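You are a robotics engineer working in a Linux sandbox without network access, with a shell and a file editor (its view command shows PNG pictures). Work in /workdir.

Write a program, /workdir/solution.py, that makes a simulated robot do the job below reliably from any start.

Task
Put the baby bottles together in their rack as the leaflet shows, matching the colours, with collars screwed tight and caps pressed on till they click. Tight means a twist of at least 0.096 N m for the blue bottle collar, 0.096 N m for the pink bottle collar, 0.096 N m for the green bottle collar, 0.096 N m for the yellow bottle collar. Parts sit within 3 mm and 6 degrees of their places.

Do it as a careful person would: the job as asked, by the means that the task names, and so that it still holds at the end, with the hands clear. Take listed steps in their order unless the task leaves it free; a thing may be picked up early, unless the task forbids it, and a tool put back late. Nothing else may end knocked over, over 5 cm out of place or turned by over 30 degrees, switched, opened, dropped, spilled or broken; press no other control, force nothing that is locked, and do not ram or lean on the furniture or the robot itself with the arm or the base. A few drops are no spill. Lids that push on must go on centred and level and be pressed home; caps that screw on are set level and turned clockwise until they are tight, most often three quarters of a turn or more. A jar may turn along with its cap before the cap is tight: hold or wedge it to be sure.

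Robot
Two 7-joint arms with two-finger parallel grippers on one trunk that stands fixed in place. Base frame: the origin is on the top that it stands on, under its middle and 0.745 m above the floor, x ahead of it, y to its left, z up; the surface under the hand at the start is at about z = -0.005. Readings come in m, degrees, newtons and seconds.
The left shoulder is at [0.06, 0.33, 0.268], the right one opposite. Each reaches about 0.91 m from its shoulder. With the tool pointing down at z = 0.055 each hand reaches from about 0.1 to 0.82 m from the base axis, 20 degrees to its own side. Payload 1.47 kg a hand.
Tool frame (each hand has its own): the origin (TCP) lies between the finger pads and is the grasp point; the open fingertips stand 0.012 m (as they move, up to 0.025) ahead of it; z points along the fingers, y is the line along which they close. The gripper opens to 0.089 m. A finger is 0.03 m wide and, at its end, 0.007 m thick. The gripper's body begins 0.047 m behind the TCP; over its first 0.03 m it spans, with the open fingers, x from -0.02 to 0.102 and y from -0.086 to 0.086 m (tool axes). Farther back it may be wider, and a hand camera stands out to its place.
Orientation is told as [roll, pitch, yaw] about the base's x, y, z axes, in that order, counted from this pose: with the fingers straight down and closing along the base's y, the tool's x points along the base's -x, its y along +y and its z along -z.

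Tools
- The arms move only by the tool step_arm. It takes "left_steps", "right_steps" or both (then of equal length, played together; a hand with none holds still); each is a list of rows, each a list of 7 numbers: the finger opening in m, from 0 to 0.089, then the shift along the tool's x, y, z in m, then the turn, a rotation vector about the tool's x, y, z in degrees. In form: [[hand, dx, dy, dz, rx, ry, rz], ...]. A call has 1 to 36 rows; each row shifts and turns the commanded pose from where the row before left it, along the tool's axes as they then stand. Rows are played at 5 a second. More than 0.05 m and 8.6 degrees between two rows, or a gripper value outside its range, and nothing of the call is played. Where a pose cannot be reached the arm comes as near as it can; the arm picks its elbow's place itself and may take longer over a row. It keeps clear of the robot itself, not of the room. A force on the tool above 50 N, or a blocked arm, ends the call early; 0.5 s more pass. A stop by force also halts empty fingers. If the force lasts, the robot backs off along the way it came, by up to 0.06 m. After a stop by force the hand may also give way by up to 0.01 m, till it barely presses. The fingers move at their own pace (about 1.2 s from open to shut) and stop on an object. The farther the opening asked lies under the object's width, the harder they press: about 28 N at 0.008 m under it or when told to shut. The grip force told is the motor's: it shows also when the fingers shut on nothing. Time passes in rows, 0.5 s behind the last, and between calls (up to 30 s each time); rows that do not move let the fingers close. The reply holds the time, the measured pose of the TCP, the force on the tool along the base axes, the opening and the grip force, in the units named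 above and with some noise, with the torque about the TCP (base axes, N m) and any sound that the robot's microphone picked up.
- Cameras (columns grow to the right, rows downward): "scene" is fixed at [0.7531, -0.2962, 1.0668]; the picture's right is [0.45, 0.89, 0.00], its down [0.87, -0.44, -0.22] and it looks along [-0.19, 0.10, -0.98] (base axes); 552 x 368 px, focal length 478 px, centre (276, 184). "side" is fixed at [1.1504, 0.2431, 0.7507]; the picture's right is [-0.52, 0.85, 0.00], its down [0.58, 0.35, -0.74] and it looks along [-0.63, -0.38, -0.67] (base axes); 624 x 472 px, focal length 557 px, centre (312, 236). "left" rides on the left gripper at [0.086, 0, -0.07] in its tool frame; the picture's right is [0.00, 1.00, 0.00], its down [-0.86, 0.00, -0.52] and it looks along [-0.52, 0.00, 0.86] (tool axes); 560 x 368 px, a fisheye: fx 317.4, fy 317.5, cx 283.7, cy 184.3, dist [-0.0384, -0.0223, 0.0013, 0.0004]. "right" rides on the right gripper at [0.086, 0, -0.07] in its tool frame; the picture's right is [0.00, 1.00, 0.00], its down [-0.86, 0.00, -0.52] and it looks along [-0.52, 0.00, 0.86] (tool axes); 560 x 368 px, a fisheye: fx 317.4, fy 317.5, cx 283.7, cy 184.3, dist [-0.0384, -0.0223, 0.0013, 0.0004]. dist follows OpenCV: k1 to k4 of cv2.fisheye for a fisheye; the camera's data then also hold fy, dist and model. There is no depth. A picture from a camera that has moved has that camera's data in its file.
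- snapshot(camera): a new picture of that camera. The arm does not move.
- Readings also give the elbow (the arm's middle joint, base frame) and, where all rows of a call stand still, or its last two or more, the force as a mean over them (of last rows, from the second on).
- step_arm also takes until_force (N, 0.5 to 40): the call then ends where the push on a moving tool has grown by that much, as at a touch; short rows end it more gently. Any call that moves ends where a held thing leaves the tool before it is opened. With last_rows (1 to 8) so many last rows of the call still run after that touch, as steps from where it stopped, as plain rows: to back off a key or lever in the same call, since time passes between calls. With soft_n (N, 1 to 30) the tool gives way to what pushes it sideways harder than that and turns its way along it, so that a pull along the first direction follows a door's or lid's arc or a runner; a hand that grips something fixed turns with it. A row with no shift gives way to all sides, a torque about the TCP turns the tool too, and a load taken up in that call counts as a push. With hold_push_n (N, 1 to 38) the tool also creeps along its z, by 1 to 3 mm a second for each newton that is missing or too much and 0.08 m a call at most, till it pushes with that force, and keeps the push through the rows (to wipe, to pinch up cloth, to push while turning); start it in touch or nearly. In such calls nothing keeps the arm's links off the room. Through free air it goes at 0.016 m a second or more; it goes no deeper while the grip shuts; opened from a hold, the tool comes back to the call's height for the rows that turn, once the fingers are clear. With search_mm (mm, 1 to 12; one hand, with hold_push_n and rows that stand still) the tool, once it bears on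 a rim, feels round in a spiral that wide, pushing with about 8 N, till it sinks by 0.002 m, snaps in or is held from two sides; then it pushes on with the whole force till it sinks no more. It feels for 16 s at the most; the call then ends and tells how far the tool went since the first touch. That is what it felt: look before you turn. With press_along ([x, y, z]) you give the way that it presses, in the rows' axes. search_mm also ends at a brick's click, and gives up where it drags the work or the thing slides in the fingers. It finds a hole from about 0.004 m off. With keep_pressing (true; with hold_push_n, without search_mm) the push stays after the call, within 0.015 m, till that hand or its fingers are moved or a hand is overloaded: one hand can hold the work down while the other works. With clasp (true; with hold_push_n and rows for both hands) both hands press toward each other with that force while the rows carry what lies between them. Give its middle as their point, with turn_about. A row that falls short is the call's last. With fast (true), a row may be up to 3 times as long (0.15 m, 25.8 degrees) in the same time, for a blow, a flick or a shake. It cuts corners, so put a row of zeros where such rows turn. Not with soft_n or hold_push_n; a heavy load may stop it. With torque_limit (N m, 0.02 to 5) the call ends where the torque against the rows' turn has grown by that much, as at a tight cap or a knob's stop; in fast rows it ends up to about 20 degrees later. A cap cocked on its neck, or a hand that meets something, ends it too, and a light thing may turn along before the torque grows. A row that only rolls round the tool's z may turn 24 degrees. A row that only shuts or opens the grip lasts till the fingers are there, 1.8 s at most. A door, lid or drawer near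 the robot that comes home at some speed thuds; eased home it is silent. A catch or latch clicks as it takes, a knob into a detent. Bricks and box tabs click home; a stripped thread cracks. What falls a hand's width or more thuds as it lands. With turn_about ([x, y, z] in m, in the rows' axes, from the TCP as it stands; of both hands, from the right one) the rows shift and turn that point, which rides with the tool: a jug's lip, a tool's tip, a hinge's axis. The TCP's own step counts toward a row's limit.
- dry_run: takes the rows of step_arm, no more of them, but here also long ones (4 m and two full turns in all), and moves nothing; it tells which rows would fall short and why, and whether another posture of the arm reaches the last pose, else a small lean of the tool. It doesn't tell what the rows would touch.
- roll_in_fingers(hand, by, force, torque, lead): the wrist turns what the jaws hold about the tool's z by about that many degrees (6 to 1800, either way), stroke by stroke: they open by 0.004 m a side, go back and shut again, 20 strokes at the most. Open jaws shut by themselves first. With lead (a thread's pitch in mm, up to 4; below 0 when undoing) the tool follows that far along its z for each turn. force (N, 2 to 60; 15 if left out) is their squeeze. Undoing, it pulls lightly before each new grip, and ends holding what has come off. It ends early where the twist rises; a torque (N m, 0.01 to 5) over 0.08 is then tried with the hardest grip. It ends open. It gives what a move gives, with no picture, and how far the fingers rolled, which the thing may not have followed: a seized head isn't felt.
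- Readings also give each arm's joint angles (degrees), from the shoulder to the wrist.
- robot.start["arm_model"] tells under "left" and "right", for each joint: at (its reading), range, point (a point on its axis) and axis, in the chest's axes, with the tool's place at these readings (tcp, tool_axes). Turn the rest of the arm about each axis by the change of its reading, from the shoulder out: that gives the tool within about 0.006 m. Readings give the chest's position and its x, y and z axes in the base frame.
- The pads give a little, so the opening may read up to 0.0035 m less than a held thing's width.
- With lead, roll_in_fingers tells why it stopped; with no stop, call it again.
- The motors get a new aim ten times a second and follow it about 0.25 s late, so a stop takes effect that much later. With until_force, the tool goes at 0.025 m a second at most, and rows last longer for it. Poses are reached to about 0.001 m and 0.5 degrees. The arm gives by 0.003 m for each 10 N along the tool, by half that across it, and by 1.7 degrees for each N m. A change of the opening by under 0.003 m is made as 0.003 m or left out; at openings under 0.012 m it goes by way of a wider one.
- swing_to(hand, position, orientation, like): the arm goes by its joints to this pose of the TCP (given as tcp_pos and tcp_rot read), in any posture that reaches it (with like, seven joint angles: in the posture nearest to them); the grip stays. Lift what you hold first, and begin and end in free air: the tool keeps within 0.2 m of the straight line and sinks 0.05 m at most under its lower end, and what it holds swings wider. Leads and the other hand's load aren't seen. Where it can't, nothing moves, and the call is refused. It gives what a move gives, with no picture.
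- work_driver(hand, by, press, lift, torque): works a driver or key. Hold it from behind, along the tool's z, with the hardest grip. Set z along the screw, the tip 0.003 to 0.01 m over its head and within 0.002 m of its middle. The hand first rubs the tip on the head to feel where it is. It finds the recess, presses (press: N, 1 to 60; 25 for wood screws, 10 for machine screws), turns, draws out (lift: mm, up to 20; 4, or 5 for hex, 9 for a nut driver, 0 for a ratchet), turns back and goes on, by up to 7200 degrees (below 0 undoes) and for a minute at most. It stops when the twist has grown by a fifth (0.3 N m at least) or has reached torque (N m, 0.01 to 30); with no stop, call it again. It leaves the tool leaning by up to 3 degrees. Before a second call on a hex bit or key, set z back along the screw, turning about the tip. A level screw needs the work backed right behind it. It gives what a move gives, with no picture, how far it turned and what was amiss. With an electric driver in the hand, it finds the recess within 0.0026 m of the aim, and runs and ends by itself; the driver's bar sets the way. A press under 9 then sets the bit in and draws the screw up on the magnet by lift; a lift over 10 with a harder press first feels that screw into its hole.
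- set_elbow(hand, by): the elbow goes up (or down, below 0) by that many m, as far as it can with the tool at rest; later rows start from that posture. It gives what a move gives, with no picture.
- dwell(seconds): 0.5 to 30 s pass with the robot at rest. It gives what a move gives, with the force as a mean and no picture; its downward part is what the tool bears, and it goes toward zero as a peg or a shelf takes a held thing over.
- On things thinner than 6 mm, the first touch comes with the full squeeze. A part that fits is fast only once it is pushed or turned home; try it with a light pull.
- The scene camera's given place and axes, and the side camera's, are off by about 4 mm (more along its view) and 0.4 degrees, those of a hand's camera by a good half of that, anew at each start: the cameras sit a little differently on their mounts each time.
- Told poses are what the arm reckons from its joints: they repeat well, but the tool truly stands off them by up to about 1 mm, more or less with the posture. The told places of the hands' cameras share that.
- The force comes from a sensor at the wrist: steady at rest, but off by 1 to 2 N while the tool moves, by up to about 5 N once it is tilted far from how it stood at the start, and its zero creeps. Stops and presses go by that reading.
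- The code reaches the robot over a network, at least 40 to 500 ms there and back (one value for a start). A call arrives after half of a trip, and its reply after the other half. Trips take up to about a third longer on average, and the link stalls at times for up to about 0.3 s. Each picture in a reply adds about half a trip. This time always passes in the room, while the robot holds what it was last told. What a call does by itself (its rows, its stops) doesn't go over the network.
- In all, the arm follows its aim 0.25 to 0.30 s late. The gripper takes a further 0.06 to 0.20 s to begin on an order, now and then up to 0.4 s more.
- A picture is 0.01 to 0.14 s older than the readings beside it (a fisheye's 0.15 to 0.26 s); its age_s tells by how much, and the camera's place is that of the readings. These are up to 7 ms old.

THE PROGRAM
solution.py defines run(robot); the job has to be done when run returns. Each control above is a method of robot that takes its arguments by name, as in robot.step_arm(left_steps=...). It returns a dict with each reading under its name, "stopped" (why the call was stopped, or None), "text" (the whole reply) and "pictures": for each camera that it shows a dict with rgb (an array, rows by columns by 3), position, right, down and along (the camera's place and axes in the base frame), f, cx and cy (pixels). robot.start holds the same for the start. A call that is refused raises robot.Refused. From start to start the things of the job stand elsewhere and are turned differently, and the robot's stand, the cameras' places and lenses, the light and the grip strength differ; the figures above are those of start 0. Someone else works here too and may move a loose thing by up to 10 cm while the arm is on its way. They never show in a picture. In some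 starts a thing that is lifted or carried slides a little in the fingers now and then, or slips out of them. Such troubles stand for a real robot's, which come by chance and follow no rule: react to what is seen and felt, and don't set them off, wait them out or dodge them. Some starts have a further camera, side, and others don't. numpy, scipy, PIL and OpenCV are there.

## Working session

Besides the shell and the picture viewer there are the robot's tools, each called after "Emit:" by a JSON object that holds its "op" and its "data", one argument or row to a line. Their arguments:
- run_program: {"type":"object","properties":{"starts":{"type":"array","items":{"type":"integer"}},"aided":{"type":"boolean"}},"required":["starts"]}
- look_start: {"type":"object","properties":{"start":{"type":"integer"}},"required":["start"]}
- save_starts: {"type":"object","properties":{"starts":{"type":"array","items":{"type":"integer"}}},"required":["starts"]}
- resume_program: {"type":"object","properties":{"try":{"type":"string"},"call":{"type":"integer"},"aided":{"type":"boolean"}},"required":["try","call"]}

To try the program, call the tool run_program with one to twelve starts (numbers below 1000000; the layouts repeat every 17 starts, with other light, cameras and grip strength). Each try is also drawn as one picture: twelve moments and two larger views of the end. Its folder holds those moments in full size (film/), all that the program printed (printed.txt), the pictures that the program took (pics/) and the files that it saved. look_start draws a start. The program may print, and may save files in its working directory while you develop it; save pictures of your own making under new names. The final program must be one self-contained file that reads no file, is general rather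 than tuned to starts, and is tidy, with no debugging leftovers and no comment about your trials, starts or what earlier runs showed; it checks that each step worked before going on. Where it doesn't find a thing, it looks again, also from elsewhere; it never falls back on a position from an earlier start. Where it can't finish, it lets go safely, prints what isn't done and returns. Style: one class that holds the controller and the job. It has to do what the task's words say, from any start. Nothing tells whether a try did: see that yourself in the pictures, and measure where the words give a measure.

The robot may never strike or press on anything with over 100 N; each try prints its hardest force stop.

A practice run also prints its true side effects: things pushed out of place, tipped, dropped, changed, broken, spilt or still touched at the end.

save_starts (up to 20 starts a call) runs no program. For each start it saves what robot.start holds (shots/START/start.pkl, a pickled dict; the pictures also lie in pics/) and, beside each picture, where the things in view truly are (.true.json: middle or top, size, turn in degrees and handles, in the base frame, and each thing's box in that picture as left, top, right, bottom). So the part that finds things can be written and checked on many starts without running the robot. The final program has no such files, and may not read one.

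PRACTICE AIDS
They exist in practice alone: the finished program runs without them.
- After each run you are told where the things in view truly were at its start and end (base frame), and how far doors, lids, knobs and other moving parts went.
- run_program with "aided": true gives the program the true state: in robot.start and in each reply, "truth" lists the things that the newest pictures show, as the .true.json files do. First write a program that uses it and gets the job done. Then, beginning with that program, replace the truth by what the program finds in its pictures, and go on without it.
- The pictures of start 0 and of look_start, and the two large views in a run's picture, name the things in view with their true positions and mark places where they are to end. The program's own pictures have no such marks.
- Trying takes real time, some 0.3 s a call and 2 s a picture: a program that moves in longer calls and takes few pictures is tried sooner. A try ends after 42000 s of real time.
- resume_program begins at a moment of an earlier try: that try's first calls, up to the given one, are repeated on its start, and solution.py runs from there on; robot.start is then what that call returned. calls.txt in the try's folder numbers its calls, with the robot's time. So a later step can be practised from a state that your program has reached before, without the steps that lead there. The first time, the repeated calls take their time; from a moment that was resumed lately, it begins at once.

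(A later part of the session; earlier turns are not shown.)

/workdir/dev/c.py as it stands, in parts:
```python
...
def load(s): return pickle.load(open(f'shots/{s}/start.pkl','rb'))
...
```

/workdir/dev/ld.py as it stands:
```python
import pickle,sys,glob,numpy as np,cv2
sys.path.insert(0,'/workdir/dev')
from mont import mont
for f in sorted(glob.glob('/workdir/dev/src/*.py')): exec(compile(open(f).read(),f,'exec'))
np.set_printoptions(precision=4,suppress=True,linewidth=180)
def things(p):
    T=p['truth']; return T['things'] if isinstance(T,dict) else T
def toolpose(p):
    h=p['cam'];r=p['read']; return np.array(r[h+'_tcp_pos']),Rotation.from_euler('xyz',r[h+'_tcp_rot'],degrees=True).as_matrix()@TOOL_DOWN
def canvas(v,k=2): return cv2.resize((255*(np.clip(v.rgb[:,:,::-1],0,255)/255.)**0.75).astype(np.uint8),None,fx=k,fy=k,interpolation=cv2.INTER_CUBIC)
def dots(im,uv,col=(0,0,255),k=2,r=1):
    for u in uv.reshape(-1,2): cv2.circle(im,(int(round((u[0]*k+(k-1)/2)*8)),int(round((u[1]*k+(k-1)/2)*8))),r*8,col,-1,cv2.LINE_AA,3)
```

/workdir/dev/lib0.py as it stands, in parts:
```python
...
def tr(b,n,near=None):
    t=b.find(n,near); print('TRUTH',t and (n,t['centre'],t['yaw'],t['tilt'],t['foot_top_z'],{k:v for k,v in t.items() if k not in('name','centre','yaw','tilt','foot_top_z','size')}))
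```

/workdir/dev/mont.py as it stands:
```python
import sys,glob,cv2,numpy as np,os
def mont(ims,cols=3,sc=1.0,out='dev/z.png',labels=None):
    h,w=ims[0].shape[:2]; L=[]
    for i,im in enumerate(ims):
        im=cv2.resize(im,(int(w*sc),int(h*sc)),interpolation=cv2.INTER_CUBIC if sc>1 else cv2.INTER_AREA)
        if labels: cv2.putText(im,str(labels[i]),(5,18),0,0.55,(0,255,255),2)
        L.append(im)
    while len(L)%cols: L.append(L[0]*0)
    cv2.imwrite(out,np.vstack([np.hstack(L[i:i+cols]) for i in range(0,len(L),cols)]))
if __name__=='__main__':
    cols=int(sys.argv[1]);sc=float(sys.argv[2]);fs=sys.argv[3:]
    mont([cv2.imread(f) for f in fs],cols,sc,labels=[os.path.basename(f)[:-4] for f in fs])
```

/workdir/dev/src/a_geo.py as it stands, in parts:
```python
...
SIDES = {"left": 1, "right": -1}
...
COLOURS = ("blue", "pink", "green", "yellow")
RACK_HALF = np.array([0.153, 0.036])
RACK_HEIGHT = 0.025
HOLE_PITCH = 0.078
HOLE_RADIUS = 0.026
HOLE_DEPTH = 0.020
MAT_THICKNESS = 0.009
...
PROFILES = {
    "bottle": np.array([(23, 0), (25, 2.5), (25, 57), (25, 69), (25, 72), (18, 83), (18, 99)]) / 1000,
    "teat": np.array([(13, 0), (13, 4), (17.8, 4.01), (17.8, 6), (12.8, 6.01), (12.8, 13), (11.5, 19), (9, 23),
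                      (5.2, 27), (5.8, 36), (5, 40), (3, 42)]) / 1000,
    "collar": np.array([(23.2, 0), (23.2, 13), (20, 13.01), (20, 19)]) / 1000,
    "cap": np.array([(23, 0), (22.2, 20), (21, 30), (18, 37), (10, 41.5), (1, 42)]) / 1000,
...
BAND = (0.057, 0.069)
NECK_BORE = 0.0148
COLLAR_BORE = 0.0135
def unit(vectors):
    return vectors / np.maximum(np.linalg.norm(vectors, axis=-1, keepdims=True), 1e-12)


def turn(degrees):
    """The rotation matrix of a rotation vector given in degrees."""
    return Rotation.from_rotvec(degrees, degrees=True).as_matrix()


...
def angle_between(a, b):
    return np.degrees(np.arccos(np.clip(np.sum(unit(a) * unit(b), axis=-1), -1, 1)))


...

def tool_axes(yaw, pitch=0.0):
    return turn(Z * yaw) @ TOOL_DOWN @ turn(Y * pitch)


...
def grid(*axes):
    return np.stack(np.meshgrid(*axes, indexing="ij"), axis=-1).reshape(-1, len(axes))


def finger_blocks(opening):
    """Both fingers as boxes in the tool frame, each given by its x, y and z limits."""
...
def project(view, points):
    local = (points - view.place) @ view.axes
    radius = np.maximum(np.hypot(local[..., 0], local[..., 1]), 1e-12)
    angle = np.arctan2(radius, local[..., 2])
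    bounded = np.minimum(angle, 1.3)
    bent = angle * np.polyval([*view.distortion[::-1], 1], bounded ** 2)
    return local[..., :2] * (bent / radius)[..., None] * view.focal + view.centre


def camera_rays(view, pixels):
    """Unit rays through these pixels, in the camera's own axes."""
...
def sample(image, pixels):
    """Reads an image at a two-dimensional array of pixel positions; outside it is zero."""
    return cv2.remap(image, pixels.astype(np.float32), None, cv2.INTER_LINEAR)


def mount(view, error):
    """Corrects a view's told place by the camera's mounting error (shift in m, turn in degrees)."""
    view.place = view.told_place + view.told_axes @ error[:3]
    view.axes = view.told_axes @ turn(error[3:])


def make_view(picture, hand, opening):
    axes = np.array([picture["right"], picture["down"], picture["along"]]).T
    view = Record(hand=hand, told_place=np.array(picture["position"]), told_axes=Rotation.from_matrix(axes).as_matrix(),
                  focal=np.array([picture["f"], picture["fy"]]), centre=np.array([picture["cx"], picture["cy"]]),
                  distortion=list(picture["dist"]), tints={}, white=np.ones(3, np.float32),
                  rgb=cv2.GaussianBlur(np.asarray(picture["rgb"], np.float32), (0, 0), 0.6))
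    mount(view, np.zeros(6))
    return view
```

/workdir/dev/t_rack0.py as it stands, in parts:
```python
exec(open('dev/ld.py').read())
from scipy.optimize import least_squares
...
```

Emit:
{"op": "run_program", "data": {
  "starts": [0,1,2,3,4,5,6,7,8],
  "aided": true
}}

```text
start 0: the program ran to its end; ended at 66 s after 49 calls; force stops 0; side effects: none; picture: runs/014_start0/film.png
truly, at the start (base frame, m): blue baby bottle middle [0.398, -0.36, 0.054], turned -20.0 degrees; bottle teat middle [0.649, -0.471, 0.016], turned -109.0 degrees; pink baby bottle middle [0.729, 0.12, 0.054], turned 67.0 degrees; bottle teat middle [0.624, -0.151, 0.025], turned -141.0 degrees; green baby bottle middle [0.61, 0.101, 0.054], turned 37.0 degrees; bottle teat middle [0.634, -0.075, 0.025], turned -163.0 degrees; yellow baby bottle middle [0.707, -0.321, 0.045], turned -22.0 degrees; bottle teat middle [0.718, -0.241, 0.016], turned 175.0 degrees; blue bottle collar middle [0.679, -0.008, 0.014], turned 168.0 degrees; blue bottle cap middle [0.391, -0.465, 0.023], turned -25.0 degrees; pink bottle collar middle [0.398, -0.201, 0.014], turned -152.0 degrees; pink bottle cap middle [0.389, 0.225, 0.016], turned 108.0 degrees; green bottle collar middle [0.573, -0.246, 0.014], turned -99.0 degrees; green bottle cap middle [0.563, -0.476, 0.025], turned -19.0 degrees; yellow bottle collar middle [0.781, -0.02, 0.005], turned -142.0 degrees; yellow bottle cap middle [0.749, -0.102, 0.016], turned 97.0 degrees
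truly, at the end (base frame, m): blue baby bottle middle [0.398, -0.36, 0.054], turned -20.0 degrees; bottle teat middle [0.649, -0.471, 0.016], turned -109.0 degrees; pink baby bottle middle [0.729, 0.12, 0.054], turned 67.0 degrees; bottle teat middle [0.624, -0.151, 0.025], turned -141.0 degrees; green baby bottle middle [0.61, 0.101, 0.054], turned 37.0 degrees; bottle teat middle [0.634, -0.075, 0.025], turned -163.0 degrees; yellow baby bottle middle [0.707, -0.321, 0.045], turned -22.0 degrees; bottle teat middle [0.718, -0.241, 0.016], turned 175.0 degrees; blue bottle collar middle [0.679, -0.008, 0.014], turned 168.0 degrees; blue bottle cap middle [0.391, -0.465, 0.023], turned -25.0 degrees; pink bottle collar middle [0.398, -0.201, 0.014], turned -152.0 degrees; pink bottle cap middle [0.389, 0.225, 0.016], turned 108.0 degrees; green bottle collar middle [0.573, -0.246, 0.014], turned -99.0 degrees; green bottle cap middle [0.563, -0.476, 0.025], turned -19.0 degrees; yellow bottle collar middle [0.781, -0.02, 0.005], turned -142.0 degrees; yellow bottle cap middle [0.749, -0.102, 0.016], turned 97.0 degrees

start 1: the program ran to its end; ended at 69 s after 49 calls; force stops 0; side effects: none; picture: runs/014_start1/film.png
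truly, at the start (base frame, m): blue baby bottle middle [0.501, -0.407, 0.053], turned -129.0 degrees; bottle teat middle [0.639, -0.433, 0.016], turned -25.0 degrees; pink baby bottle middle [0.448, 0.224, 0.053], turned 87.0 degrees; bottle teat middle [0.552, -0.147, 0.025], turned -135.0 degrees; green baby bottle middle [0.382, -0.051, 0.053], turned -131.0 degrees; bottle teat middle [0.567, -0.019, 0.025], turned 2.0 degrees; yellow baby bottle middle [0.354, -0.334, 0.053], turned -136.0 degrees; bottle teat middle [0.617, 0.118, 0.025], turned 109.0 degrees; blue bottle collar middle [0.575, 0.042, 0.013], turned -26.0 degrees; blue bottle cap middle [0.349, -0.235, 0.025], turned -69.0 degrees; pink bottle collar middle [0.563, -0.323, 0.013], turned -80.0 degrees; pink bottle cap middle [0.669, -0.139, 0.02], turned 6.0 degrees; green bottle collar middle [0.57, -0.081, 0.013], turned -95.0 degrees; green bottle cap middle [0.676, -0.223, 0.016], turned -105.0 degrees; yellow bottle collar middle [0.61, 0.284, 0.01], turned 93.0 degrees; yellow bottle cap middle [0.696, 0.042, 0.021], turned 132.0 degrees
truly, at the end (base frame, m): blue baby bottle middle [0.501, -0.407, 0.053], turned -129.0 degrees; bottle teat middle [0.639, -0.433, 0.016], turned -25.0 degrees; pink baby bottle middle [0.448, 0.224, 0.053], turned 87.0 degrees; bottle teat middle [0.552, -0.147, 0.025], turned -135.0 degrees; green baby bottle middle [0.382, -0.051, 0.053], turned -131.0 degrees; bottle teat middle [0.567, -0.019, 0.025], turned 2.0 degrees; yellow baby bottle middle [0.354, -0.334, 0.053], turned -136.0 degrees; bottle teat middle [0.617, 0.118, 0.025], turned 109.0 degrees; blue bottle collar middle [0.575, 0.042, 0.013], turned -26.0 degrees; blue bottle cap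 middle [0.349, -0.235, 0.025], turned -69.0 degrees; pink bottle collar middle [0.563, -0.323, 0.013], turned -80.0 degrees; pink bottle cap middle [0.669, -0.139, 0.02], turned 6.0 degrees; green bottle collar middle [0.57, -0.081, 0.013], turned -95.0 degrees; green bottle cap middle [0.676, -0.223, 0.016], turned -105.0 degrees; yellow bottle collar middle [0.61, 0.284, 0.01], turned 93.0 degrees; yellow bottle cap middle [0.696, 0.042, 0.021], turned 132.0 degrees

start 2: the program ran to its end; ended at 65 s after 49 calls; force stops 0; side effects: none; picture: runs/014_start2/film.png
truly, at the start (base frame, m): blue baby bottle middle [0.533, -0.166, 0.057], turned -91.0 degrees; bottle teat middle [0.664, 0.156, 0.02], turned -108.0 degrees; pink baby bottle middle [0.341, 0.24, 0.057], turned -171.0 degrees; bottle teat middle [0.531, 0.086, 0.029], turned -103.0 degrees; green baby bottle middle [0.544, 0.31, 0.057], turned 72.0 degrees; bottle teat middle [0.585, 0.1, 0.029], turned 97.0 degrees; yellow baby bottle middle [0.676, -0.224, 0.057], turned 119.0 degrees; bottle teat middle [0.391, 0.364, 0.029], turned -76.0 degrees; blue bottle collar middle [0.538, 0.221, 0.017], turned 20.0 degrees; blue bottle cap middle [0.652, -0.317, 0.024], turned 18.0 degrees; pink bottle collar middle [0.383, -0.041, 0.017], turned 161.0 degrees; pink bottle cap middle [0.522, 0.392, 0.029], turned -172.0 degrees; green bottle collar middle [0.565, -0.065, 0.017], turned -131.0 degrees; green bottle cap middle [0.406, -0.288, 0.029], turned 108.0 degrees; yellow bottle collar middle [0.583, 0.423, 0.015], turned -87.0 degrees; yellow bottle cap middle [0.652, 0.259, 0.02], turned -55.0 degrees
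truly, at the end (base frame, m): blue baby bottle middle [0.533, -0.166, 0.057], turned -91.0 degrees; bottle teat middle [0.664, 0.156, 0.02], turned -108.0 degrees; pink baby bottle middle [0.341, 0.24, 0.057], turned -171.0 degrees; bottle teat middle [0.531, 0.086, 0.029], turned -103.0 degrees; green baby bottle middle [0.544, 0.31, 0.057], turned 72.0 degrees; bottle teat middle [0.585, 0.1, 0.029], turned 97.0 degrees; yellow baby bottle middle [0.676, -0.224, 0.057], turned 119.0 degrees; bottle teat middle [0.391, 0.364, 0.029], turned -76.0 degrees; blue bottle collar middle [0.538, 0.221, 0.017], turned 20.0 degrees; blue bottle cap middle [0.652, -0.317, 0.024], turned 18.0 degrees; pink bottle collar middle [0.383, -0.041, 0.017], turned 161.0 degrees; pink bottle cap middle [0.522, 0.392, 0.029], turned -172.0 degrees; green bottle collar middle [0.565, -0.065, 0.017], turned -131.0 degrees; green bottle cap middle [0.406, -0.288, 0.029], turned 108.0 degrees; yellow bottle collar middle [0.583, 0.423, 0.015], turned -87.0 degrees; yellow bottle cap middle [0.652, 0.259, 0.02], turned -55.0 degrees

start 3: the program ran to its end; ended at 68 s after 49 calls; force stops 0; side effects: none; picture: runs/014_start3/film.png
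truly, at the start (base frame, m): blue baby bottle middle [0.576, -0.173, 0.049], turned -26.0 degrees; bottle teat middle [0.683, -0.075, 0.012], turned 100.0 degrees; pink baby bottle middle [0.449, 0.455, 0.049], turned -134.0 degrees; bottle teat middle [0.556, 0.075, 0.021], turned -43.0 degrees; green baby bottle middle [0.525, 0.33, 0.049], turned -90.0 degrees; bottle teat middle [0.529, 0.158, 0.021], turned 61.0 degrees; yellow baby bottle middle [0.499, -0.239, 0.049], turned 52.0 degrees; bottle teat middle [0.553, 0.469, 0.012], turned -19.0 degrees; blue bottle collar middle [0.449, 0.3, 0.009], turned -14.0 degrees; blue bottle cap middle [0.375, -0.133, 0.019], turned 128.0 degrees; pink bottle collar middle [0.668, -0.146, 0.009], turned 40.0 degrees; pink bottle cap middle [0.356, 0.461, 0.016], turned 21.0 degrees; green bottle collar middle [0.546, -0.01, 0.009], turned 108.0 degrees; green bottle cap middle [0.629, 0.098, 0.018], turned 18.0 degrees; yellow bottle collar middle [0.609, 0.186, 0.006], turned 41.0 degrees; yellow bottle cap middle [0.321, 0.194, 0.021], turned -44.0 degrees
truly, at the end (base frame, m): blue baby bottle middle [0.576, -0.173, 0.049], turned -26.0 degrees; bottle teat middle [0.683, -0.075, 0.012], turned 100.0 degrees; pink baby bottle middle [0.449, 0.455, 0.049], turned -134.0 degrees; bottle teat middle [0.556, 0.075, 0.021], turned -43.0 degrees; green baby bottle middle [0.525, 0.33, 0.049], turned -90.0 degrees; bottle teat middle [0.529, 0.158, 0.021], turned 61.0 degrees; yellow baby bottle middle [0.499, -0.239, 0.049], turned 52.0 degrees; bottle teat middle [0.553, 0.469, 0.012], turned -19.0 degrees; blue bottle collar middle [0.449, 0.3, 0.009], turned -14.0 degrees; blue bottle cap middle [0.375,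 -0.133, 0.019], turned 128.0 degrees; pink bottle collar middle [0.668, -0.146, 0.009], turned 40.0 degrees; pink bottle cap middle [0.357, 0.462, 0.016], turned 22.0 degrees; green bottle collar middle [0.546, -0.01, 0.009], turned 108.0 degrees; green bottle cap middle [0.629, 0.098, 0.018], turned 18.0 degrees; yellow bottle collar middle [0.61, 0.186, 0.006], turned 41.0 degrees; yellow bottle cap middle [0.324, 0.194, 0.021], turned -39.0 degrees

start 4: the program ran to its end; ended at 72 s after 49 calls; force stops 0; side effects: none; picture: runs/014_start4/film.png
truly, at the start (base frame, m): blue baby bottle middle [0.487, -0.223, 0.05], turned -135.0 degrees; bottle teat middle [0.665, -0.333, 0.016], turned -34.0 degrees; pink baby bottle middle [0.263, 0.359, 0.016], turned 92.0 degrees; bottle teat middle [0.606, 0.036, 0.021], turned -108.0 degrees; green baby bottle middle [0.445, 0.26, 0.05], turned 85.0 degrees; bottle teat middle [0.565, 0.096, 0.021], turned 15.0 degrees; yellow baby bottle middle [0.361, -0.205, 0.039], turned -11.0 degrees; bottle teat middle [0.588, 0.349, 0.021], turned -74.0 degrees; blue bottle collar middle [0.593, 0.194, 0.01], turned -2.0 degrees; blue bottle cap middle [0.727, -0.323, 0.012], turned -86.0 degrees; pink bottle collar middle [0.562, -0.18, 0.01], turned 97.0 degrees; pink bottle cap middle [0.688, 0.277, 0.012], turned 39.0 degrees; green bottle collar middle [0.629, -0.056, 0.01], turned 89.0 degrees; green bottle cap middle [0.73, -0.193, 0.012], turned -155.0 degrees; yellow bottle collar middle [0.353, 0.238, 0.008], turned -166.0 degrees; yellow bottle cap middle [0.68, 0.148, 0.012], turned 51.0 degrees
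truly, at the end (base frame, m): blue baby bottle middle [0.487, -0.223, 0.05], turned -135.0 degrees; bottle teat middle [0.665, -0.333, 0.016], turned -34.0 degrees; pink baby bottle middle [0.263, 0.359, 0.016], turned 92.0 degrees; bottle teat middle [0.606, 0.036, 0.021], turned -108.0 degrees; green baby bottle middle [0.445, 0.26, 0.05], turned 85.0 degrees; bottle teat middle [0.565, 0.096, 0.021], turned 15.0 degrees; yellow baby bottle middle [0.361, -0.205, 0.039], turned -11.0 degrees; bottle teat middle [0.588, 0.349, 0.021], turned -74.0 degrees; blue bottle collar middle [0.593, 0.194, 0.01], turned -2.0 degrees; blue bottle cap middle [0.727, -0.323, 0.012], turned -86.0 degrees; pink bottle collar middle [0.562, -0.18, 0.01], turned 97.0 degrees; pink bottle cap middle [0.688, 0.277, 0.012], turned 39.0 degrees; green bottle collar middle [0.629, -0.056, 0.01], turned 89.0 degrees; green bottle cap middle [0.73, -0.193, 0.012], turned -155.0 degrees; yellow bottle collar middle [0.353, 0.238, 0.008], turned -166.0 degrees; yellow bottle cap middle [0.68, 0.148, 0.012], turned 51.0 degrees

start 5: the program ran to its end; ended at 76 s after 49 calls; force stops 0; side effects: none; picture: runs/014_start5/film.png
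truly, at the start (base frame, m): blue baby bottle middle [0.445, -0.277, 0.057], turned -65.0 degrees; bottle teat middle [0.331, -0.306, 0.023], turned -82.0 degrees; pink baby bottle middle [0.527, 0.282, 0.057], turned 61.0 degrees; bottle teat middle [0.586, -0.102, 0.029], turned 126.0 degrees; green baby bottle middle [0.742, 0.11, 0.048], turned 179.0 degrees; bottle teat middle [0.645, -0.036, 0.029], turned 128.0 degrees; yellow baby bottle middle [0.426, -0.404, 0.057], turned -40.0 degrees; bottle teat middle [0.673, 0.091, 0.029], turned -13.0 degrees; blue bottle collar middle [0.591, 0.044, 0.017], turned -108.0 degrees; blue bottle cap middle [0.631, -0.376, 0.026], turned 84.0 degrees; pink bottle collar middle [0.515, -0.314, 0.017], turned 178.0 degrees; pink bottle cap middle [0.431, 0.22, 0.026], turned 180.0 degrees; green bottle collar middle [0.607, -0.237, 0.017], turned 111.0 degrees; green bottle cap middle [0.539, -0.453, 0.027], turned -85.0 degrees; yellow bottle collar middle [0.577, 0.167, 0.017], turned -67.0 degrees; yellow bottle cap middle [0.759, 0.18, 0.02], turned -10.0 degrees
truly, at the end (base frame, m): blue baby bottle middle [0.445, -0.277, 0.057], turned -65.0 degrees; bottle teat middle [0.331, -0.306, 0.023], turned -82.0 degrees; pink baby bottle middle [0.527, 0.282, 0.057], turned 61.0 degrees; bottle teat middle [0.586, -0.102, 0.029], turned 126.0 degrees; green baby bottle middle [0.742, 0.11, 0.048], turned 179.0 degrees; bottle teat middle [0.645, -0.036, 0.029], turned 128.0 degrees; yellow baby bottle middle [0.426, -0.404, 0.057], turned -40.0 degrees; bottle teat middle [0.673, 0.091, 0.029], turned -13.0 degrees; blue bottle collar middle [0.591, 0.044, 0.017], turned -108.0 degrees; blue bottle cap middle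 [0.631, -0.376, 0.026], turned 84.0 degrees; pink bottle collar middle [0.515, -0.314, 0.017], turned 178.0 degrees; pink bottle cap middle [0.431, 0.22, 0.026], turned 180.0 degrees; green bottle collar middle [0.607, -0.237, 0.017], turned 111.0 degrees; green bottle cap middle [0.539, -0.453, 0.027], turned -85.0 degrees; yellow bottle collar middle [0.577, 0.167, 0.017], turned -67.0 degrees; yellow bottle cap middle [0.759, 0.18, 0.02], turned -10.0 degrees

start 6: the program ran to its end; ended at 62 s after 49 calls; force stops 0; side effects: none; picture: runs/014_start6/film.png
truly, at the start (base frame, m): blue baby bottle middle [0.352, -0.223, 0.016], turned -80.0 degrees; bottle teat middle [0.684, -0.147, 0.021], turned -7.0 degrees; pink baby bottle middle [0.409, 0.159, 0.05], turned 8.0 degrees; bottle teat middle [0.661, 0.038, 0.021], turned 92.0 degrees; green baby bottle middle [0.323, 0.335, 0.041], turned -94.0 degrees; bottle teat middle [0.591, 0.035, 0.021], turned -42.0 degrees; yellow baby bottle middle [0.372, -0.36, 0.016], turned 94.0 degrees; bottle teat middle [0.641, 0.429, 0.016], turned -44.0 degrees; blue bottle collar middle [0.634, 0.252, 0.01], turned 141.0 degrees; blue bottle cap middle [0.509, -0.325, 0.02], turned 88.0 degrees; pink bottle collar middle [0.496, -0.185, 0.01], turned -147.0 degrees; pink bottle cap middle [0.387, 0.259, 0.019], turned -117.0 degrees; green bottle collar middle [0.667, -0.078, 0.01], turned 72.0 degrees; green bottle cap middle [0.661, -0.29, 0.021], turned 174.0 degrees; yellow bottle collar middle [0.624, 0.333, 0.01], turned -108.0 degrees; yellow bottle cap middle [0.448, 0.383, 0.021], turned -172.0 degrees
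truly, at the end (base frame, m): blue baby bottle middle [0.352, -0.223, 0.016], turned -80.0 degrees; bottle teat middle [0.684, -0.147, 0.021], turned -7.0 degrees; pink baby bottle middle [0.409, 0.159, 0.05], turned 8.0 degrees; bottle teat middle [0.661, 0.038, 0.021], turned 92.0 degrees; green baby bottle middle [0.323, 0.335, 0.041], turned -94.0 degrees; bottle teat middle [0.591, 0.035, 0.021], turned -42.0 degrees; yellow baby bottle middle [0.372, -0.36, 0.016], turned 94.0 degrees; bottle teat middle [0.641, 0.429, 0.016], turned -44.0 degrees; blue bottle collar middle [0.634, 0.252, 0.01], turned 141.0 degrees; blue bottle cap middle [0.509, -0.325, 0.02], turned 88.0 degrees; pink bottle collar middle [0.496, -0.185, 0.01], turned -147.0 degrees; pink bottle cap middle [0.387, 0.259, 0.019], turned -117.0 degrees; green bottle collar middle [0.667, -0.078, 0.01], turned 72.0 degrees; green bottle cap middle [0.661, -0.29, 0.021], turned 174.0 degrees; yellow bottle collar middle [0.624, 0.333, 0.01], turned -108.0 degrees; yellow bottle cap middle [0.448, 0.383, 0.021], turned -172.0 degrees

start 7: the program ran to its end; ended at 64 s after 49 calls; force stops 0; side effects: none; picture: runs/014_start7/film.png
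truly, at the start (base frame, m): blue baby bottle middle [0.397, -0.157, 0.054], turned -73.0 degrees; bottle teat middle [0.708, -0.184, 0.016], turned -58.0 degrees; pink baby bottle middle [0.402, 0.19, 0.02], turned 78.0 degrees; bottle teat middle [0.619, -0.185, 0.025], turned 75.0 degrees; green baby bottle middle [0.601, 0.109, 0.054], turned 174.0 degrees; bottle teat middle [0.574, -0.126, 0.025], turned 78.0 degrees; yellow baby bottle middle [0.434, -0.42, 0.054], turned -22.0 degrees; bottle teat middle [0.78, 0.127, 0.016], turned 137.0 degrees; blue bottle collar middle [0.608, -0.04, 0.014], turned -101.0 degrees; blue bottle cap middle [0.343, -0.356, 0.025], turned 88.0 degrees; pink bottle collar middle [0.444, -0.336, 0.014], turned -30.0 degrees; pink bottle cap middle [0.677, 0.192, 0.025], turned -125.0 degrees; green bottle collar middle [0.55, -0.259, 0.014], turned -146.0 degrees; green bottle cap middle [0.507, -0.486, 0.025], turned -18.0 degrees; yellow bottle collar middle [0.568, 0.206, 0.014], turned 131.0 degrees; yellow bottle cap middle [0.748, -0.037, 0.016], turned -137.0 degrees
truly, at the end (base frame, m): blue baby bottle middle [0.397, -0.157, 0.054], turned -73.0 degrees; bottle teat middle [0.708, -0.184, 0.016], turned -58.0 degrees; pink baby bottle middle [0.402, 0.19, 0.02], turned 78.0 degrees; bottle teat middle [0.619, -0.185, 0.025], turned 75.0 degrees; green baby bottle middle [0.601, 0.109, 0.054], turned 174.0 degrees; bottle teat middle [0.574, -0.126, 0.025], turned 78.0 degrees; yellow baby bottle middle [0.434, -0.42, 0.054], turned -22.0 degrees; bottle teat middle [0.78, 0.127, 0.016], turned 137.0 degrees; blue bottle collar middle [0.608, -0.04, 0.014], turned -101.0 degrees; blue bottle cap middle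 [0.343, -0.356, 0.025], turned 88.0 degrees; pink bottle collar middle [0.444, -0.336, 0.014], turned -30.0 degrees; pink bottle cap middle [0.677, 0.192, 0.025], turned -125.0 degrees; green bottle collar middle [0.55, -0.259, 0.014], turned -146.0 degrees; green bottle cap middle [0.507, -0.486, 0.025], turned -18.0 degrees; yellow bottle collar middle [0.568, 0.206, 0.014], turned 131.0 degrees; yellow bottle cap middle [0.748, -0.037, 0.016], turned -137.0 degrees

start 8: the program ran to its end; ended at 74 s after 49 calls; force stops 0; side effects: none; picture: runs/014_start8/film.png
truly, at the start (base frame, m): blue baby bottle middle [0.432, -0.148, 0.055], turned -124.0 degrees; bottle teat middle [0.407, -0.327, 0.021], turned -41.0 degrees; pink baby bottle middle [0.491, 0.264, 0.055], turned -87.0 degrees; bottle teat middle [0.581, -0.227, 0.027], turned -128.0 degrees; green baby bottle middle [0.475, 0.194, 0.055], turned -162.0 degrees; bottle teat middle [0.677, -0.065, 0.027], turned 135.0 degrees; yellow baby bottle middle [0.479, -0.361, 0.055], turned -170.0 degrees; bottle teat middle [0.74, 0.303, 0.018], turned -172.0 degrees; blue bottle collar middle [0.67, 0.076, 0.015], turned 23.0 degrees; blue bottle cap middle [0.605, -0.379, 0.027], turned -58.0 degrees; pink bottle collar middle [0.737, -0.36, 0.006], turned -84.0 degrees; pink bottle cap middle [0.767, 0.222, 0.018], turned -112.0 degrees; green bottle collar middle [0.623, -0.159, 0.015], turned 23.0 degrees; green bottle cap middle [0.737, -0.241, 0.018], turned 80.0 degrees; yellow bottle collar middle [0.77, -0.01, 0.006], turned 136.0 degrees; yellow bottle cap middle [0.592, 0.266, 0.027], turned 100.0 degrees
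truly, at the end (base frame, m): blue baby bottle middle [0.432, -0.148, 0.055], turned -124.0 degrees; bottle teat middle [0.407, -0.327, 0.021], turned -41.0 degrees; pink baby bottle middle [0.491, 0.264, 0.055], turned -87.0 degrees; bottle teat middle [0.581, -0.227, 0.027], turned -128.0 degrees; green baby bottle middle [0.475, 0.194, 0.055], turned -162.0 degrees; bottle teat middle [0.677, -0.065, 0.027], turned 135.0 degrees; yellow baby bottle middle [0.479, -0.361, 0.055], turned -170.0 degrees; bottle teat middle [0.74, 0.303, 0.018], turned -172.0 degrees; blue bottle collar middle [0.67, 0.076, 0.015], turned 23.0 degrees; blue bottle cap middle [0.605, -0.379, 0.027], turned -58.0 degrees; pink bottle collar middle [0.737, -0.36, 0.006], turned -84.0 degrees; pink bottle cap middle [0.767, 0.222, 0.018], turned -112.0 degrees; green bottle collar middle [0.623, -0.159, 0.015], turned 23.0 degrees; green bottle cap middle [0.737, -0.241, 0.018], turned 80.0 degrees; yellow bottle collar middle [0.77, -0.01, 0.006], turned 136.0 degrees; yellow bottle cap middle [0.592, 0.266, 0.027], turned 100.0 degrees
```

```bash
cd /workdir; python3 - <<'E'
import re
s=open('dev/src/a_geo.py').read()
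s=s.replace("RACK_HALF = np.array([0.153, 0.036])\nRACK_HEIGHT = 0.025","RACK_OUTLINE = ((-0.036, 0.042), (-0.1575, 0.1575))\nRACK_HEIGHT = 0.026").replace("HOLE_DEPTH = 0.020","HOLE_DEPTH = 0.021")
s=s[:s.index("def make_view")]+'''def make_view(picture, hand, tool, opening):
    """A hand camera's picture with its geometry and a mask of what the fingers leave free."""
    axes = np.array([picture["right"], picture["down"], picture["along"]]).T
    view = Record(hand=hand, told_place=np.array(picture["position"]), told_axes=Rotation.from_matrix(axes).as_matrix(),
                  focal=np.array([picture["f"], picture["fy"]]), centre=np.array([picture["cx"], picture["cy"]]),
                  distortion=list(picture["dist"]), tints={}, white=np.ones(3, np.float32),
                  rgb=cv2.GaussianBlur(np.asarray(picture["rgb"], np.float32), (0, 0), 0.6))
    mount(view, np.zeros(6))
    view.fingers = [to_base(tool, grid(*(np.linspace(*span, 3) for span in block))) for block in finger_blocks(opening)]
    mask_fingers(view, 9)
    return view


def mask_fingers(view, margin):
    free = np.ones(view.rgb.shape[:2], np.uint8)
    for block in view.fingers:
        cv2.fillConvexPoly(free, cv2.convexHull(project(view, block).round().astype(np.int32)), 0)
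    view.free = cv2.erode(free, np.ones((2 * margin + 1,) * 2)).astype(np.float32)
'''
s=s.replace('''def tool_axes(''','''def to_base(frame, points):
    return frame.place + points @ frame.axes.T


def to_local(frame, points):
    return (points - frame.place) @ frame.axes


def changed(record, **fields):
    return Record(**{**vars(record), **fields})


def tool_axes(''').replace("local = (points - view.place) @ view.axes","local = to_local(view, points)")
open('dev/src/a_geo.py','w').write(s)
E
cat > dev/src/b_vision.py <<'E'


TINT, LIGHT, PLAIN = range(3)  # What marks an edge: the part's colour ends, it gets darker, or any change.


def circle(count):
    angles = np.arange(count) * 2 * np.pi / count
    return np.stack([np.cos(angles), np.sin(angles), 0 * angles], axis=-1)


def edge_set(points, tangents, outward, role):
    """Rows of point, tangent, outward direction and role."""
    return np.concatenate([*np.broadcast_arrays(points, tangents, outward), np.full((len(points), 1), role)], axis=1)


def ring_edges(radius, height, outward, role, keep=slice(None)):
    radial = circle(48)
    return edge_set(radial * radius + Z * height, np.cross(Z, radial), radial * outward[0] + Z * outward[1], role)[keep]


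def line_edges(start, end, outward, role, spacing):
    count = max(1, int(np.linalg.norm(end - start) / spacing))
    return edge_set(start + (np.arange(count)[:, None] + 0.5) / count * (end - start), unit(end - start), outward, role)


def inside(kind, points, margin=0.0):
    radii, heights = PROFILES[kind].T
    within = (points[..., 2] > -margin) & (points[..., 2] < heights[-1] + margin)
    return within & (np.hypot(points[..., 0], points[..., 1]) < np.interp(points[..., 2], heights, radii) + margin)


def silhouette(kind, eye):
    """The visible outline of a part as seen from a point, both in the part's own frame."""
    profile = PROFILES[kind]
    steps = np.diff(profile, axis=0)
    normals = np.vstack([(0, -1), unit(steps[:, ::-1] * (1, -1)), (0, 1)])
    anchors = np.vstack([profile[0], profile])
    levels = np.sum(normals * anchors, axis=1) - normals[:, 1] * eye[2]
    facing = normals[:, :1] * (circle(48) @ eye) > levels[:, None]
    sets = [ring_edges(*corner, normals[i] + normals[i + 1], TINT, facing[i] != facing[i + 1])
            for i, corner in enumerate(profile)]
    for corner, step, normal, level in zip(profile, steps, normals[1:], levels[1:]):
        reach = normal[0] * np.hypot(*eye[:2])
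        if abs(level) < reach:
            for angle in np.arctan2(eye[1], eye[0]) + np.arccos(level / reach) * np.array([1, -1]):
                plane = np.array([(np.cos(angle), np.sin(angle), 0), Z])
                sets.append(line_edges(corner @ plane, (corner + step) @ plane, normal @ plane, TINT, 0.003))
    edges = np.concatenate(sets)
    trail = unit(eye - edges[:, :3])[:, None] * np.arange(0.002, 0.05, 0.0015)[:, None]
    edges[inside(kind, edges[:, None, :3] - trail, -0.0002).any(axis=1), 9] = PLAIN
    return edges[~inside(kind, edges[:, None, :3] + trail, -0.0002).any(axis=1)]


def hole_offset(colour):
    return Y * HOLE_PITCH * (COLOURS.index(colour) - 1.5)


def model_edges(kind, eye):
    """The edges that a thing should show to an eye, in the thing's own frame."""
    if kind == "rack":
        (near, far), (_, end) = RACK_OUTLINE
        sets = [ring_edges(HOLE_RADIUS, 0, (-1, 0), LIGHT) + np.r_[hole_offset(c), np.zeros(7)] for c in COLOURS]
        for side, x in ((-1, near), (1, far)):
            sets.append(line_edges(X * x - Y * 0.14, X * x + Y * 0.14, X * side, LIGHT, 0.008))
            sets.append(line_edges(Y * side * end - X * 0.024, Y * side * end + X * 0.03, Y * side, LIGHT, 0.004))
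        return np.concatenate(sets)
    sets = [silhouette(kind, eye)]
    radius, top = PROFILES[kind][-1]
    if kind == "collar" and eye[2] > top:
        sets.append(ring_edges(COLLAR_BORE, top, (-1, 0), PLAIN))
    if kind == "bottle":
        sets[0][:, 9] = PLAIN
        body = PROFILES[kind][:, 0].max()
        front = circle(48) @ eye > body + 0.08 * np.linalg.norm(eye)
        sets += [ring_edges(body, BAND[0], (0, -1), TINT, front), ring_edges(body, BAND[1], (0, 1), TINT, front)]
        if eye[2] > top + 0.2 * np.linalg.norm(eye):
            sets += [ring_edges(radius, top, (1, 0), LIGHT), ring_edges(NECK_BORE, top, (-1, 0), LIGHT)]
    return np.concatenate(sets)


def middle(thing):
    return to_base(thing, Z * PROFILES[thing.kind][-1, 1] / 2) if thing.kind in PROFILES else thing.place


def hidden_by(things, eye, points):
    """Which points lie behind one of these parts, as seen from the eye."""
    hidden = np.zeros(len(points), bool)
    rays = unit(eye - points)
    for thing in things:
        nearest = np.sum((middle(thing) - points) * rays, axis=1)
        close = np.linalg.norm(points + rays * nearest[:, None] - middle(thing), axis=1) < 0.06
        depths = np.maximum(nearest[close, None] + np.arange(-0.055, 0.056, 0.005), 0.004)
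        trail = points[close, None] + rays[close, None] * depths[..., None]
        hidden[close] |= inside(thing.kind, to_local(thing, trail), 0.001).any(axis=1)
    return hidden


def match_edges(thing, view, reach, others):
    """Looks across each of the thing's edges, up to `reach` pixels away, for that edge in the picture."""
    edges = model_edges(thing.kind, to_local(thing, view.place))
    points = to_base(thing, edges[:, :3])
    pixels = project(view, points)
    usable = (sample(view.free, pixels[None])[0] > 0.99) & ~hidden_by(others, view.place, points)
    if usable.sum() < 8:
        return None
    edges, points, pixels = edges[usable], points[usable], pixels[usable]
    tangents, roles = edges[:, 3:6] @ thing.axes.T, edges[:, 9]
    across = unit((project(view, points + 1e-4 * tangents) - pixels)[:, ::-1] * (1, -1))
    outward = project(view, points + 1e-4 * edges[:, 6:9] @ thing.axes.T) - pixels
    across *= np.where(np.sum(outward * across, axis=1) < 0, -1, 1)[:, None]
    offsets = np.arange(-2 * reach - 4, 2 * reach + 5) / 2
    lines = pixels[:, None] + offsets[:, None] * across[:, None]
    rgb = cv2.remap(view.rgb, lines.astype(np.float32), None, cv2.INTER_CUBIC, borderMode=cv2.BORDER_REPLICATE)
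    change = rgb[:, 2:-6] - rgb[:, 6:-2]
    strength = np.where(roles[:, None] == LIGHT, np.maximum(change @ (1.0, 0.5, 0.2), 0), np.linalg.norm(change, axis=2))
    ending = np.ones_like(strength)
    if (roles == TINT).any():
        level = sample(tint(view, thing.colour), lines[roles == TINT])
        ending[roles == TINT] = np.clip(level[:, :-8] - level[:, 8:], 0, 1)
    free = sample(view.free, lines)
    offsets = offsets[4:-4]
    response = strength * np.clip(3 * ending, 0.05, 1) * free[:, 2:-6] * free[:, 6:-2]
    best = 1 + np.argmax((np.sqrt(response) * np.exp(-0.5 * (offsets / reach) ** 2))[:, 1:-1], axis=1)
    before, peak, after = (response[np.arange(len(best)), best + step] for step in (-1, 0, 1))
    found = offsets[best] + np.clip(0.25 * (after - before) / np.maximum(2 * peak - before - after, 1e-3), -0.5, 0.5)
    rays = camera_rays(view, pixels + found[:, None] * across) @ view.axes.T
    trust = np.clip(peak / 12 - 0.2, 0, 1) * np.where(roles == PLAIN, min(0.5, 1.5 / reach), 1)
    return Record(points=points, planes=unit(np.cross(rays, tangents)), trust=trust, roles=roles, found=found,
                  ending=ending[:, 2 * reach], view=view)


def solve_edges(jacobian, misses, trust, spread, moved, scale):
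    """One robust least-squares step; `spread` holds each parameter near the value that it had at first."""
    step = np.zeros(len(spread))
    for width in (2 * scale, scale, scale):
        weights = trust / (1 + ((misses + jacobian @ step) / width) ** 2)
        normal = jacobian.T @ (weights[:, None] * jacobian) + np.diag(spread ** -2.0)
        step = -np.linalg.solve(normal, jacobian.T @ (weights * misses) + moved / spread ** 2)
    return step


def edge_equations(match, pivot):
    """Each edge's miss in pixels, and how it changes with the thing's pose and with the camera's mounting."""
    view = match.view
    sight = match.points - view.place
    planes = match.planes * view.focal[0] / np.linalg.norm(sight, axis=1, keepdims=True)
    pose = np.hstack([planes, np.radians(np.cross(match.points - pivot, planes))])
    mounting = -np.hstack([planes @ view.axes, np.radians(np.cross(sight, planes)) @ view.axes])
    return np.sum(sight * planes, axis=1), pose, mounting, match.trust


def fit(thing, views, spread, reaches=(8, 5, 3, 2, 2), others=(), axes=np.eye(3), mounting=None):
    """Moves a thing's model until its edges lie on those in the views, and scores the result from 0 to 1.

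    `spread` tells how far it may shift (m) along and turn (degrees) about these axes. A `mounting` error
    that is given is fitted too, in place.
    """
    thing = changed(thing, score=0.0)
    spread = np.maximum(np.r_[spread, np.repeat([0.003, 0.3], 3) * (mounting is not None)], 1e-7)
    moved = np.zeros(12)
    for reach in reaches:
        matches = [match for view in views if (match := match_edges(thing, view, reach, others))]
        if not matches:
            return thing
        pivot = middle(thing)
        misses, pose, camera, trust = map(np.concatenate, zip(*(edge_equations(m, pivot) for m in matches)))
        jacobian = np.hstack([pose[:, :3] @ axes, pose[:, 3:] @ axes, camera])
        step = solve_edges(jacobian, misses, trust, spread, moved, reach / 3)
        moved += step
        rotation = turn(axes @ step[3:6])
        thing.place = pivot + axes @ step[:3] + rotation @ (thing.place - pivot)
        thing.axes = rotation @ thing.axes
        if mounting is not None:
            mounting += step[6:]
            for view in views:
                mount(view, mounting)
    thing.score = likeness(matches)
    return thing


def likeness(matches):
    """The share of a model's edges that the pictures bear out."""
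    roles, found, trust, ending = (np.concatenate([getattr(match, name) for match in matches])
                                   for name in ("roles", "found", "trust", "ending"))
    weights = np.choose(roles.astype(int), (1.0, 0.5, 0.25))
    borne = np.exp(-(found / 1.3) ** 4) * np.clip(3 * trust, 0, 1) * np.clip(2.5 * ending, 0, 1)
    return float(np.sum(weights * borne) / (weights.sum() + 5))


def seen_from_above(views, maps, xs, ys, height):
    """The mean of these per-view maps over a level grid."""
    points = grid(xs, ys, [height]).reshape(len(xs), len(ys), 3)
    total, count = 0, 0
    for view, image in zip(views, maps):
        values = sample(np.dstack([image * view.free, view.free]), project(view, points))
        total, count = total + values[..., 0], count + values[..., 1]
    return total / (count + 0.05)


def find_rack(views, height):
    """Finds the rack roughly, as a bar of its size that interrupts the teal mat."""
    xs, ys, span = np.arange(0.2, 0.9, 0.003), np.arange(-0.6, 0.6, 0.003), np.arange(-60, 61) * 0.003
    teal = [np.clip(20 * (v.rgb @ np.float32([-2, 1, 1])) / (v.rgb.sum(axis=2) + 30) + 0.5, -1, 1) for v in views]
    mat = seen_from_above(views, teal, xs, ys, height)
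    limits, best = np.array(RACK_OUTLINE), []
    for yaw in range(-60, 61, 2):
        local = grid(span, span) @ turn(Z * yaw)[:2, :2]
        gap = np.maximum(limits[:, 0] - local, local - limits[:, 1]).max(axis=1).reshape(len(span), -1)
        rim, border = (gap < 0) & (gap > -0.01), (gap > 0) & (gap < 0.012)
        scores = cv2.filter2D(mat, -1, np.float32(border / border.sum() - rim / rim.sum()))
        row, column = np.unravel_index(scores.argmax(), scores.shape)
        best.append((scores.max(), xs[row], ys[column], yaw))
    _, x, y, yaw = max(best)
    return Record(kind="rack", place=np.array([x, y, height]), axes=turn(Z * yaw))
E
cat >> dev/ld.py <<'E'
def mkview(p):
    h=p['cam'];t,R=toolpose(p); v=make_view(p,h,Record(place=t,axes=R),p['read'][h+'_width']); v.tag=p['tag']; v.truth=things(p) if p.get('truth') else None; v.tool=Record(place=t,axes=R); return v
def load_survey(d):
    S=[p for p in pickle.load(open(d+'/shots.pkl','rb')) if p['cam'] in SIDES]
    V=[mkview(p) for p in S]
    rack=fit(find_rack(V[:1],0.03),V[:1],[.02,.02,.02,0,0,5],(10,6,4,2,2)); s0=rack.score; racks={};M={}
    for h in SIDES:
        m=M[h]=np.zeros(6);W=[v for v in V if v.hand==h]
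        racks[h]=fit(rack,W,[.02,.02,.02,0,0,5],(14,10,7,5,3,2,2,2),mounting=m)
        for v in W: mask_fingers(v,2)
    T={}
    for v in V:
        for t in v.truth:
            if not any(k[0]==t['name'] and np.linalg.norm(np.array(k[1])-t['centre'])<0.02 for k in T): T[(t['name'],tuple(t['centre']))]=t
    return V,racks,M,list(T.values()),s0
def kindcol(t):
    w=t['name'].split(); return w[-1],('tan' if w[-1]=='teat' else w[0])
E
python3 - <<'E'
exec(open('dev/ld.py').read())
import time
for st in range(9):
    t0=time.time();V,R,M,T,s0=load_survey(f'runs/014_start{st}')
    mat=max(t['foot_top_z'][0] for t in T if t['tilt']==0)
    print(st,len(T),round(s0,2),round(time.time()-t0,1),*[(R[h].place-Z*mat,round(R[h].score,2),np.round(M[h]*np.repeat([1e3,1],3),1)) for h in SIDES])
E
```

```text
0 16 0.97 0.5 (array([ 0.5093, -0.1136,  0.0267]), 0.99, array([ 0.3, -0.1, -5.4, -0.1,  0. ,  0.1])) (array([ 0.5082, -0.1142,  0.0253]), 0.99, array([-1.1,  1. , -1.8,  0.1, -0.1, -0.1]))
1 16 0.97 0.5 (array([ 0.4685, -0.0707,  0.0257]), 0.99, array([-0.6,  0.5,  0.5, -0.2, -0.2,  0. ])) (array([ 0.4686, -0.0708,  0.0255]), 0.99, array([-0.5,  0.6,  1.2,  0.1,  0.1,  0.1]))
2 16 0.96 0.5 (array([0.4556, 0.0427, 0.0246]), 0.99, array([ 0. , -1.5, -5. ,  0. ,  0.1, -0. ])) (array([0.454 , 0.0432, 0.0254]), 0.99, array([-1.1,  2.6,  7.9, -0.2,  0.2,  0. ]))
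3 16 0.93 0.5 (array([0.4282, 0.0876, 0.0258]), 0.96, array([ 2.7,  1.8, -6.5,  0. , -0.1,  0.1])) (array([0.4279, 0.0875, 0.0258]), 0.99, array([-1.1,  1.9,  2. ,  0.2,  0.1, -0.2]))
4 16 0.96 0.5 (array([0.4792, 0.0267, 0.0256]), 0.99, array([ 0.2, -2.9, -2.1,  0.2,  0.3,  0.2])) (array([0.4791, 0.0271, 0.0261]), 0.99, array([-0.4,  3.1,  5.3, -0.1,  0.2,  0. ]))
5 16 0.97 0.5 (array([ 0.4847, -0.0684,  0.0255]), 0.99, array([-0.8,  1.6,  1.9, -0.1,  0. , -0.2])) (array([ 0.4845, -0.0682,  0.0255]), 0.99, array([-1.4,  1. , -1.4,  0.1,  0.1, -0.1]))
6 16 0.96 0.5 (array([0.504 , 0.0431, 0.0262]), 0.99, array([-1.8,  0.5,  2.9, -0.2, -0.3,  0.1])) (array([0.5046, 0.0436, 0.0263]), 0.98, array([ 0.9,  0.4,  4.9, -0.1, -0.1, -0.1]))
7 16 0.97 0.5 (array([ 0.4981, -0.1116,  0.0256]), 0.99, array([ 0.1, -0.9, -4.5, -0.2, -0. , -0. ])) (array([ 0.4963, -0.1121,  0.0262]), 0.98, array([ 0.3,  3.9,  3.6,  0. ,  0.2, -0.1]))
8 16 0.96 0.5 (array([ 0.5224, -0.0271,  0.0242]), 0.99, array([-0.3, -2.3,  2.2, -0. ,  0.1, -0. ])) (array([ 0.5204, -0.0266,  0.025 ]), 0.99, array([-0.2,  0.1,  2.6,  0.1,  0.3, -0.1]))
```

```bash
cd /workdir; cat > dev/t_col.py <<'E'
exec(open('dev/ld.py').read())
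import collections
D=collections.defaultdict(list)
def hs(c):
    x=cv2.cvtColor(np.float32(c).reshape(-1,1,3),cv2.COLOR_RGB2HSV)[:,0]; return x
for st in range(9):
    V,R,M,T,s0=load_survey(f'runs/014_start{st}')
    for h in SIDES:
        W=[v for v in V if v.hand==h];P=to_base(R[h],grid([-0.028,0,0.03],[-.078,0,.078],[0]))
        C=np.concatenate([sample(v.rgb,project(v,P)[None])[0][sample(v.free,project(v,P)[None])[0]>.99] for v in W]);
        C=C[C.max(1)<250];w=np.median(C/C.mean(1,keepdims=True),0)
        line=f'{st} {h[0]} {np.round(w,2)} {np.median(C.mean(1)):.0f} '
        E=collections.defaultdict(list)
        for t in T:
            k,c=kindcol(t)
            if t['tilt']: continue
            o=np.r_[t['centre'][:2],t['foot_top_z'][0]]
            for v in W:
                d=unit((v.place-o)*[1,1,0])
                if k=='bottle' and angle_between(v.place-o,Z)<25: continue
                P=o+{'cap':circle(12)*.016+Z*.03,'collar':circle(12)*.017+Z*.019,'teat':circle(12)*.009+Z*.012,'bottle':(d*.025+Z*.063)[None]}[k]
                u=project(v,P)[None];E[c+('B' if k=='bottle' else '')]+=list(sample(v.rgb,u)[0][sample(v.free,u)[0]>.99]/w)
        for name,P in (('mat',grid([-.07,.07,.12],np.linspace(-.3,.3,20),[-.026])),('table',grid([-.135,.21],np.linspace(-.25,.25,30),[-.035])),('floor',grid([.45],np.linspace(-.25,.25,30),[-.035]))):
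            for v in W: u=project(v,to_base(R[h],P))[None];E[name]+=list(sample(v.rgb,u)[0][sample(v.free,u)[0]>.99]/w)
        for c in sorted(E):
            if len(E[c]):
                x=hs(E[c]);D[c].append(x)
                if c in('tan','table','yellow','floor','mat'): m=np.median(x,0);line+=f'{c} {m[0]:.0f} {m[1]:.2f} {m[2]:.0f} | '
        print(line)
im=np.full((800,1440,3),255,np.uint8)
col=dict(blue=(255,0,0),pink=(200,100,255),green=(0,160,0),yellow=(0,210,255),tan=(0,0,200),mat=(140,140,0),table=(150,150,150),floor=(0,0,0))
for c in D:
    x=np.concatenate(D[c]);x=x[np.random.permutation(len(x))[:2500]]
    for a in x: cv2.circle(im,(int((a[0]+70)%360*4),int(799-a[1]*799)),2 if c[-1]=='B' else 1,col[c.rstrip('B')],1)
for k in range(-60,290,20): cv2.putText(im,str(k),((k+70)*4,15),0,.4,(0,0,0))
for k in range(10): cv2.putText(im,str(k/10),(0,799-k*80),0,.4,(0,0,0))
cv2.imwrite('dev/z.png',im)
E
python3 dev/t_col.py
```

```text
0 l [1.09 1.02 0.89] 204 floor 24 0.30 67 | mat 190 0.30 109 | table 39 0.11 159 | tan 40 0.37 138 | yellow 47 0.63 183 | 
0 r [1.11 1.02 0.87] 188 floor 30 0.35 70 | mat 190 0.30 106 | table 40 0.10 156 | tan 40 0.38 141 | yellow 47 0.62 170 | 
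1 l [1.07 1.03 0.9 ] 191 floor 23 0.28 92 | mat 187 0.27 130 | table 40 0.13 189 | tan 40 0.35 181 | 
1 r [1.09 1.03 0.88] 197 floor 31 0.37 70 | mat 188 0.29 101 | table 41 0.12 152 | tan 40 0.40 130 | 
2 l [1.07 1.04 0.89] 198 floor 27 0.30 66 | mat 189 0.30 104 | table 43 0.10 161 | tan 41 0.37 137 | yellow 48 0.60 179 | 
2 r [1.06 1.03 0.91] 175 floor 38 0.36 68 | mat 189 0.31 95 | table 42 0.10 148 | tan 40 0.38 120 | yellow 48 0.60 160 | 
3 l [1.08 1.02 0.91] 206 floor 28 0.45 61 | mat 188 0.30 121 | table 42 0.11 160 | tan 43 0.29 169 | yellow 49 0.59 195 | 
3 r [1.05 1.01 0.94] 221 floor 30 0.53 60 | mat 184 0.25 127 | table 37 0.14 176 | tan 39 0.46 156 | yellow 45 0.62 190 | 
4 l [1.09 1.02 0.9 ] 204 floor 25 0.32 70 | mat 190 0.30 109 | table 40 0.11 169 | tan 40 0.36 141 | yellow 48 0.60 182 | 
4 r [1.08 1.02 0.9 ] 190 floor 30 0.38 65 | mat 190 0.31 106 | table 40 0.10 164 | tan 40 0.39 130 | yellow 47 0.61 168 | 
5 l [1.12 1.03 0.85] 208 floor 26 0.32 69 | mat 189 0.30 109 | table 41 0.11 172 | tan 41 0.35 155 | yellow 48 0.63 197 | 
5 r [1.09 1.04 0.87] 207 floor 32 0.41 64 | mat 189 0.30 110 | table 41 0.11 170 | tan 40 0.40 134 | yellow 48 0.49 196 | 
6 l [1.06 1.01 0.92] 218 floor 25 0.31 79 | mat 184 0.27 120 | table 38 0.15 192 | tan 42 0.31 188 | yellow 49 0.60 215 | 
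6 r [1.08 1.01 0.92] 202 floor 30 0.46 75 | mat 185 0.27 127 | table 38 0.14 206 | tan 39 0.43 159 | yellow 49 0.56 198 | 
7 l [1.07 1.03 0.89] 220 floor 26 0.29 66 | mat 189 0.30 116 | table 41 0.12 180 | tan 41 0.35 177 | yellow 50 0.60 224 | 
7 r [1.1  1.03 0.88] 204 floor 31 0.47 50 | mat 187 0.27 103 | table 41 0.12 161 | tan 39 0.44 128 | yellow 49 0.49 179 | 
8 l [1.05 1.01 0.94] 201 floor 24 0.25 73 | mat 190 0.31 105 | table 42 0.10 166 | tan 41 0.32 163 | yellow 47 0.63 186 | 
8 r [1.1  1.01 0.89] 203 floor 31 0.42 72 | mat 189 0.29 111 | table 40 0.10 183 | tan 40 0.39 142 | yellow 46 0.65 185 | 
```

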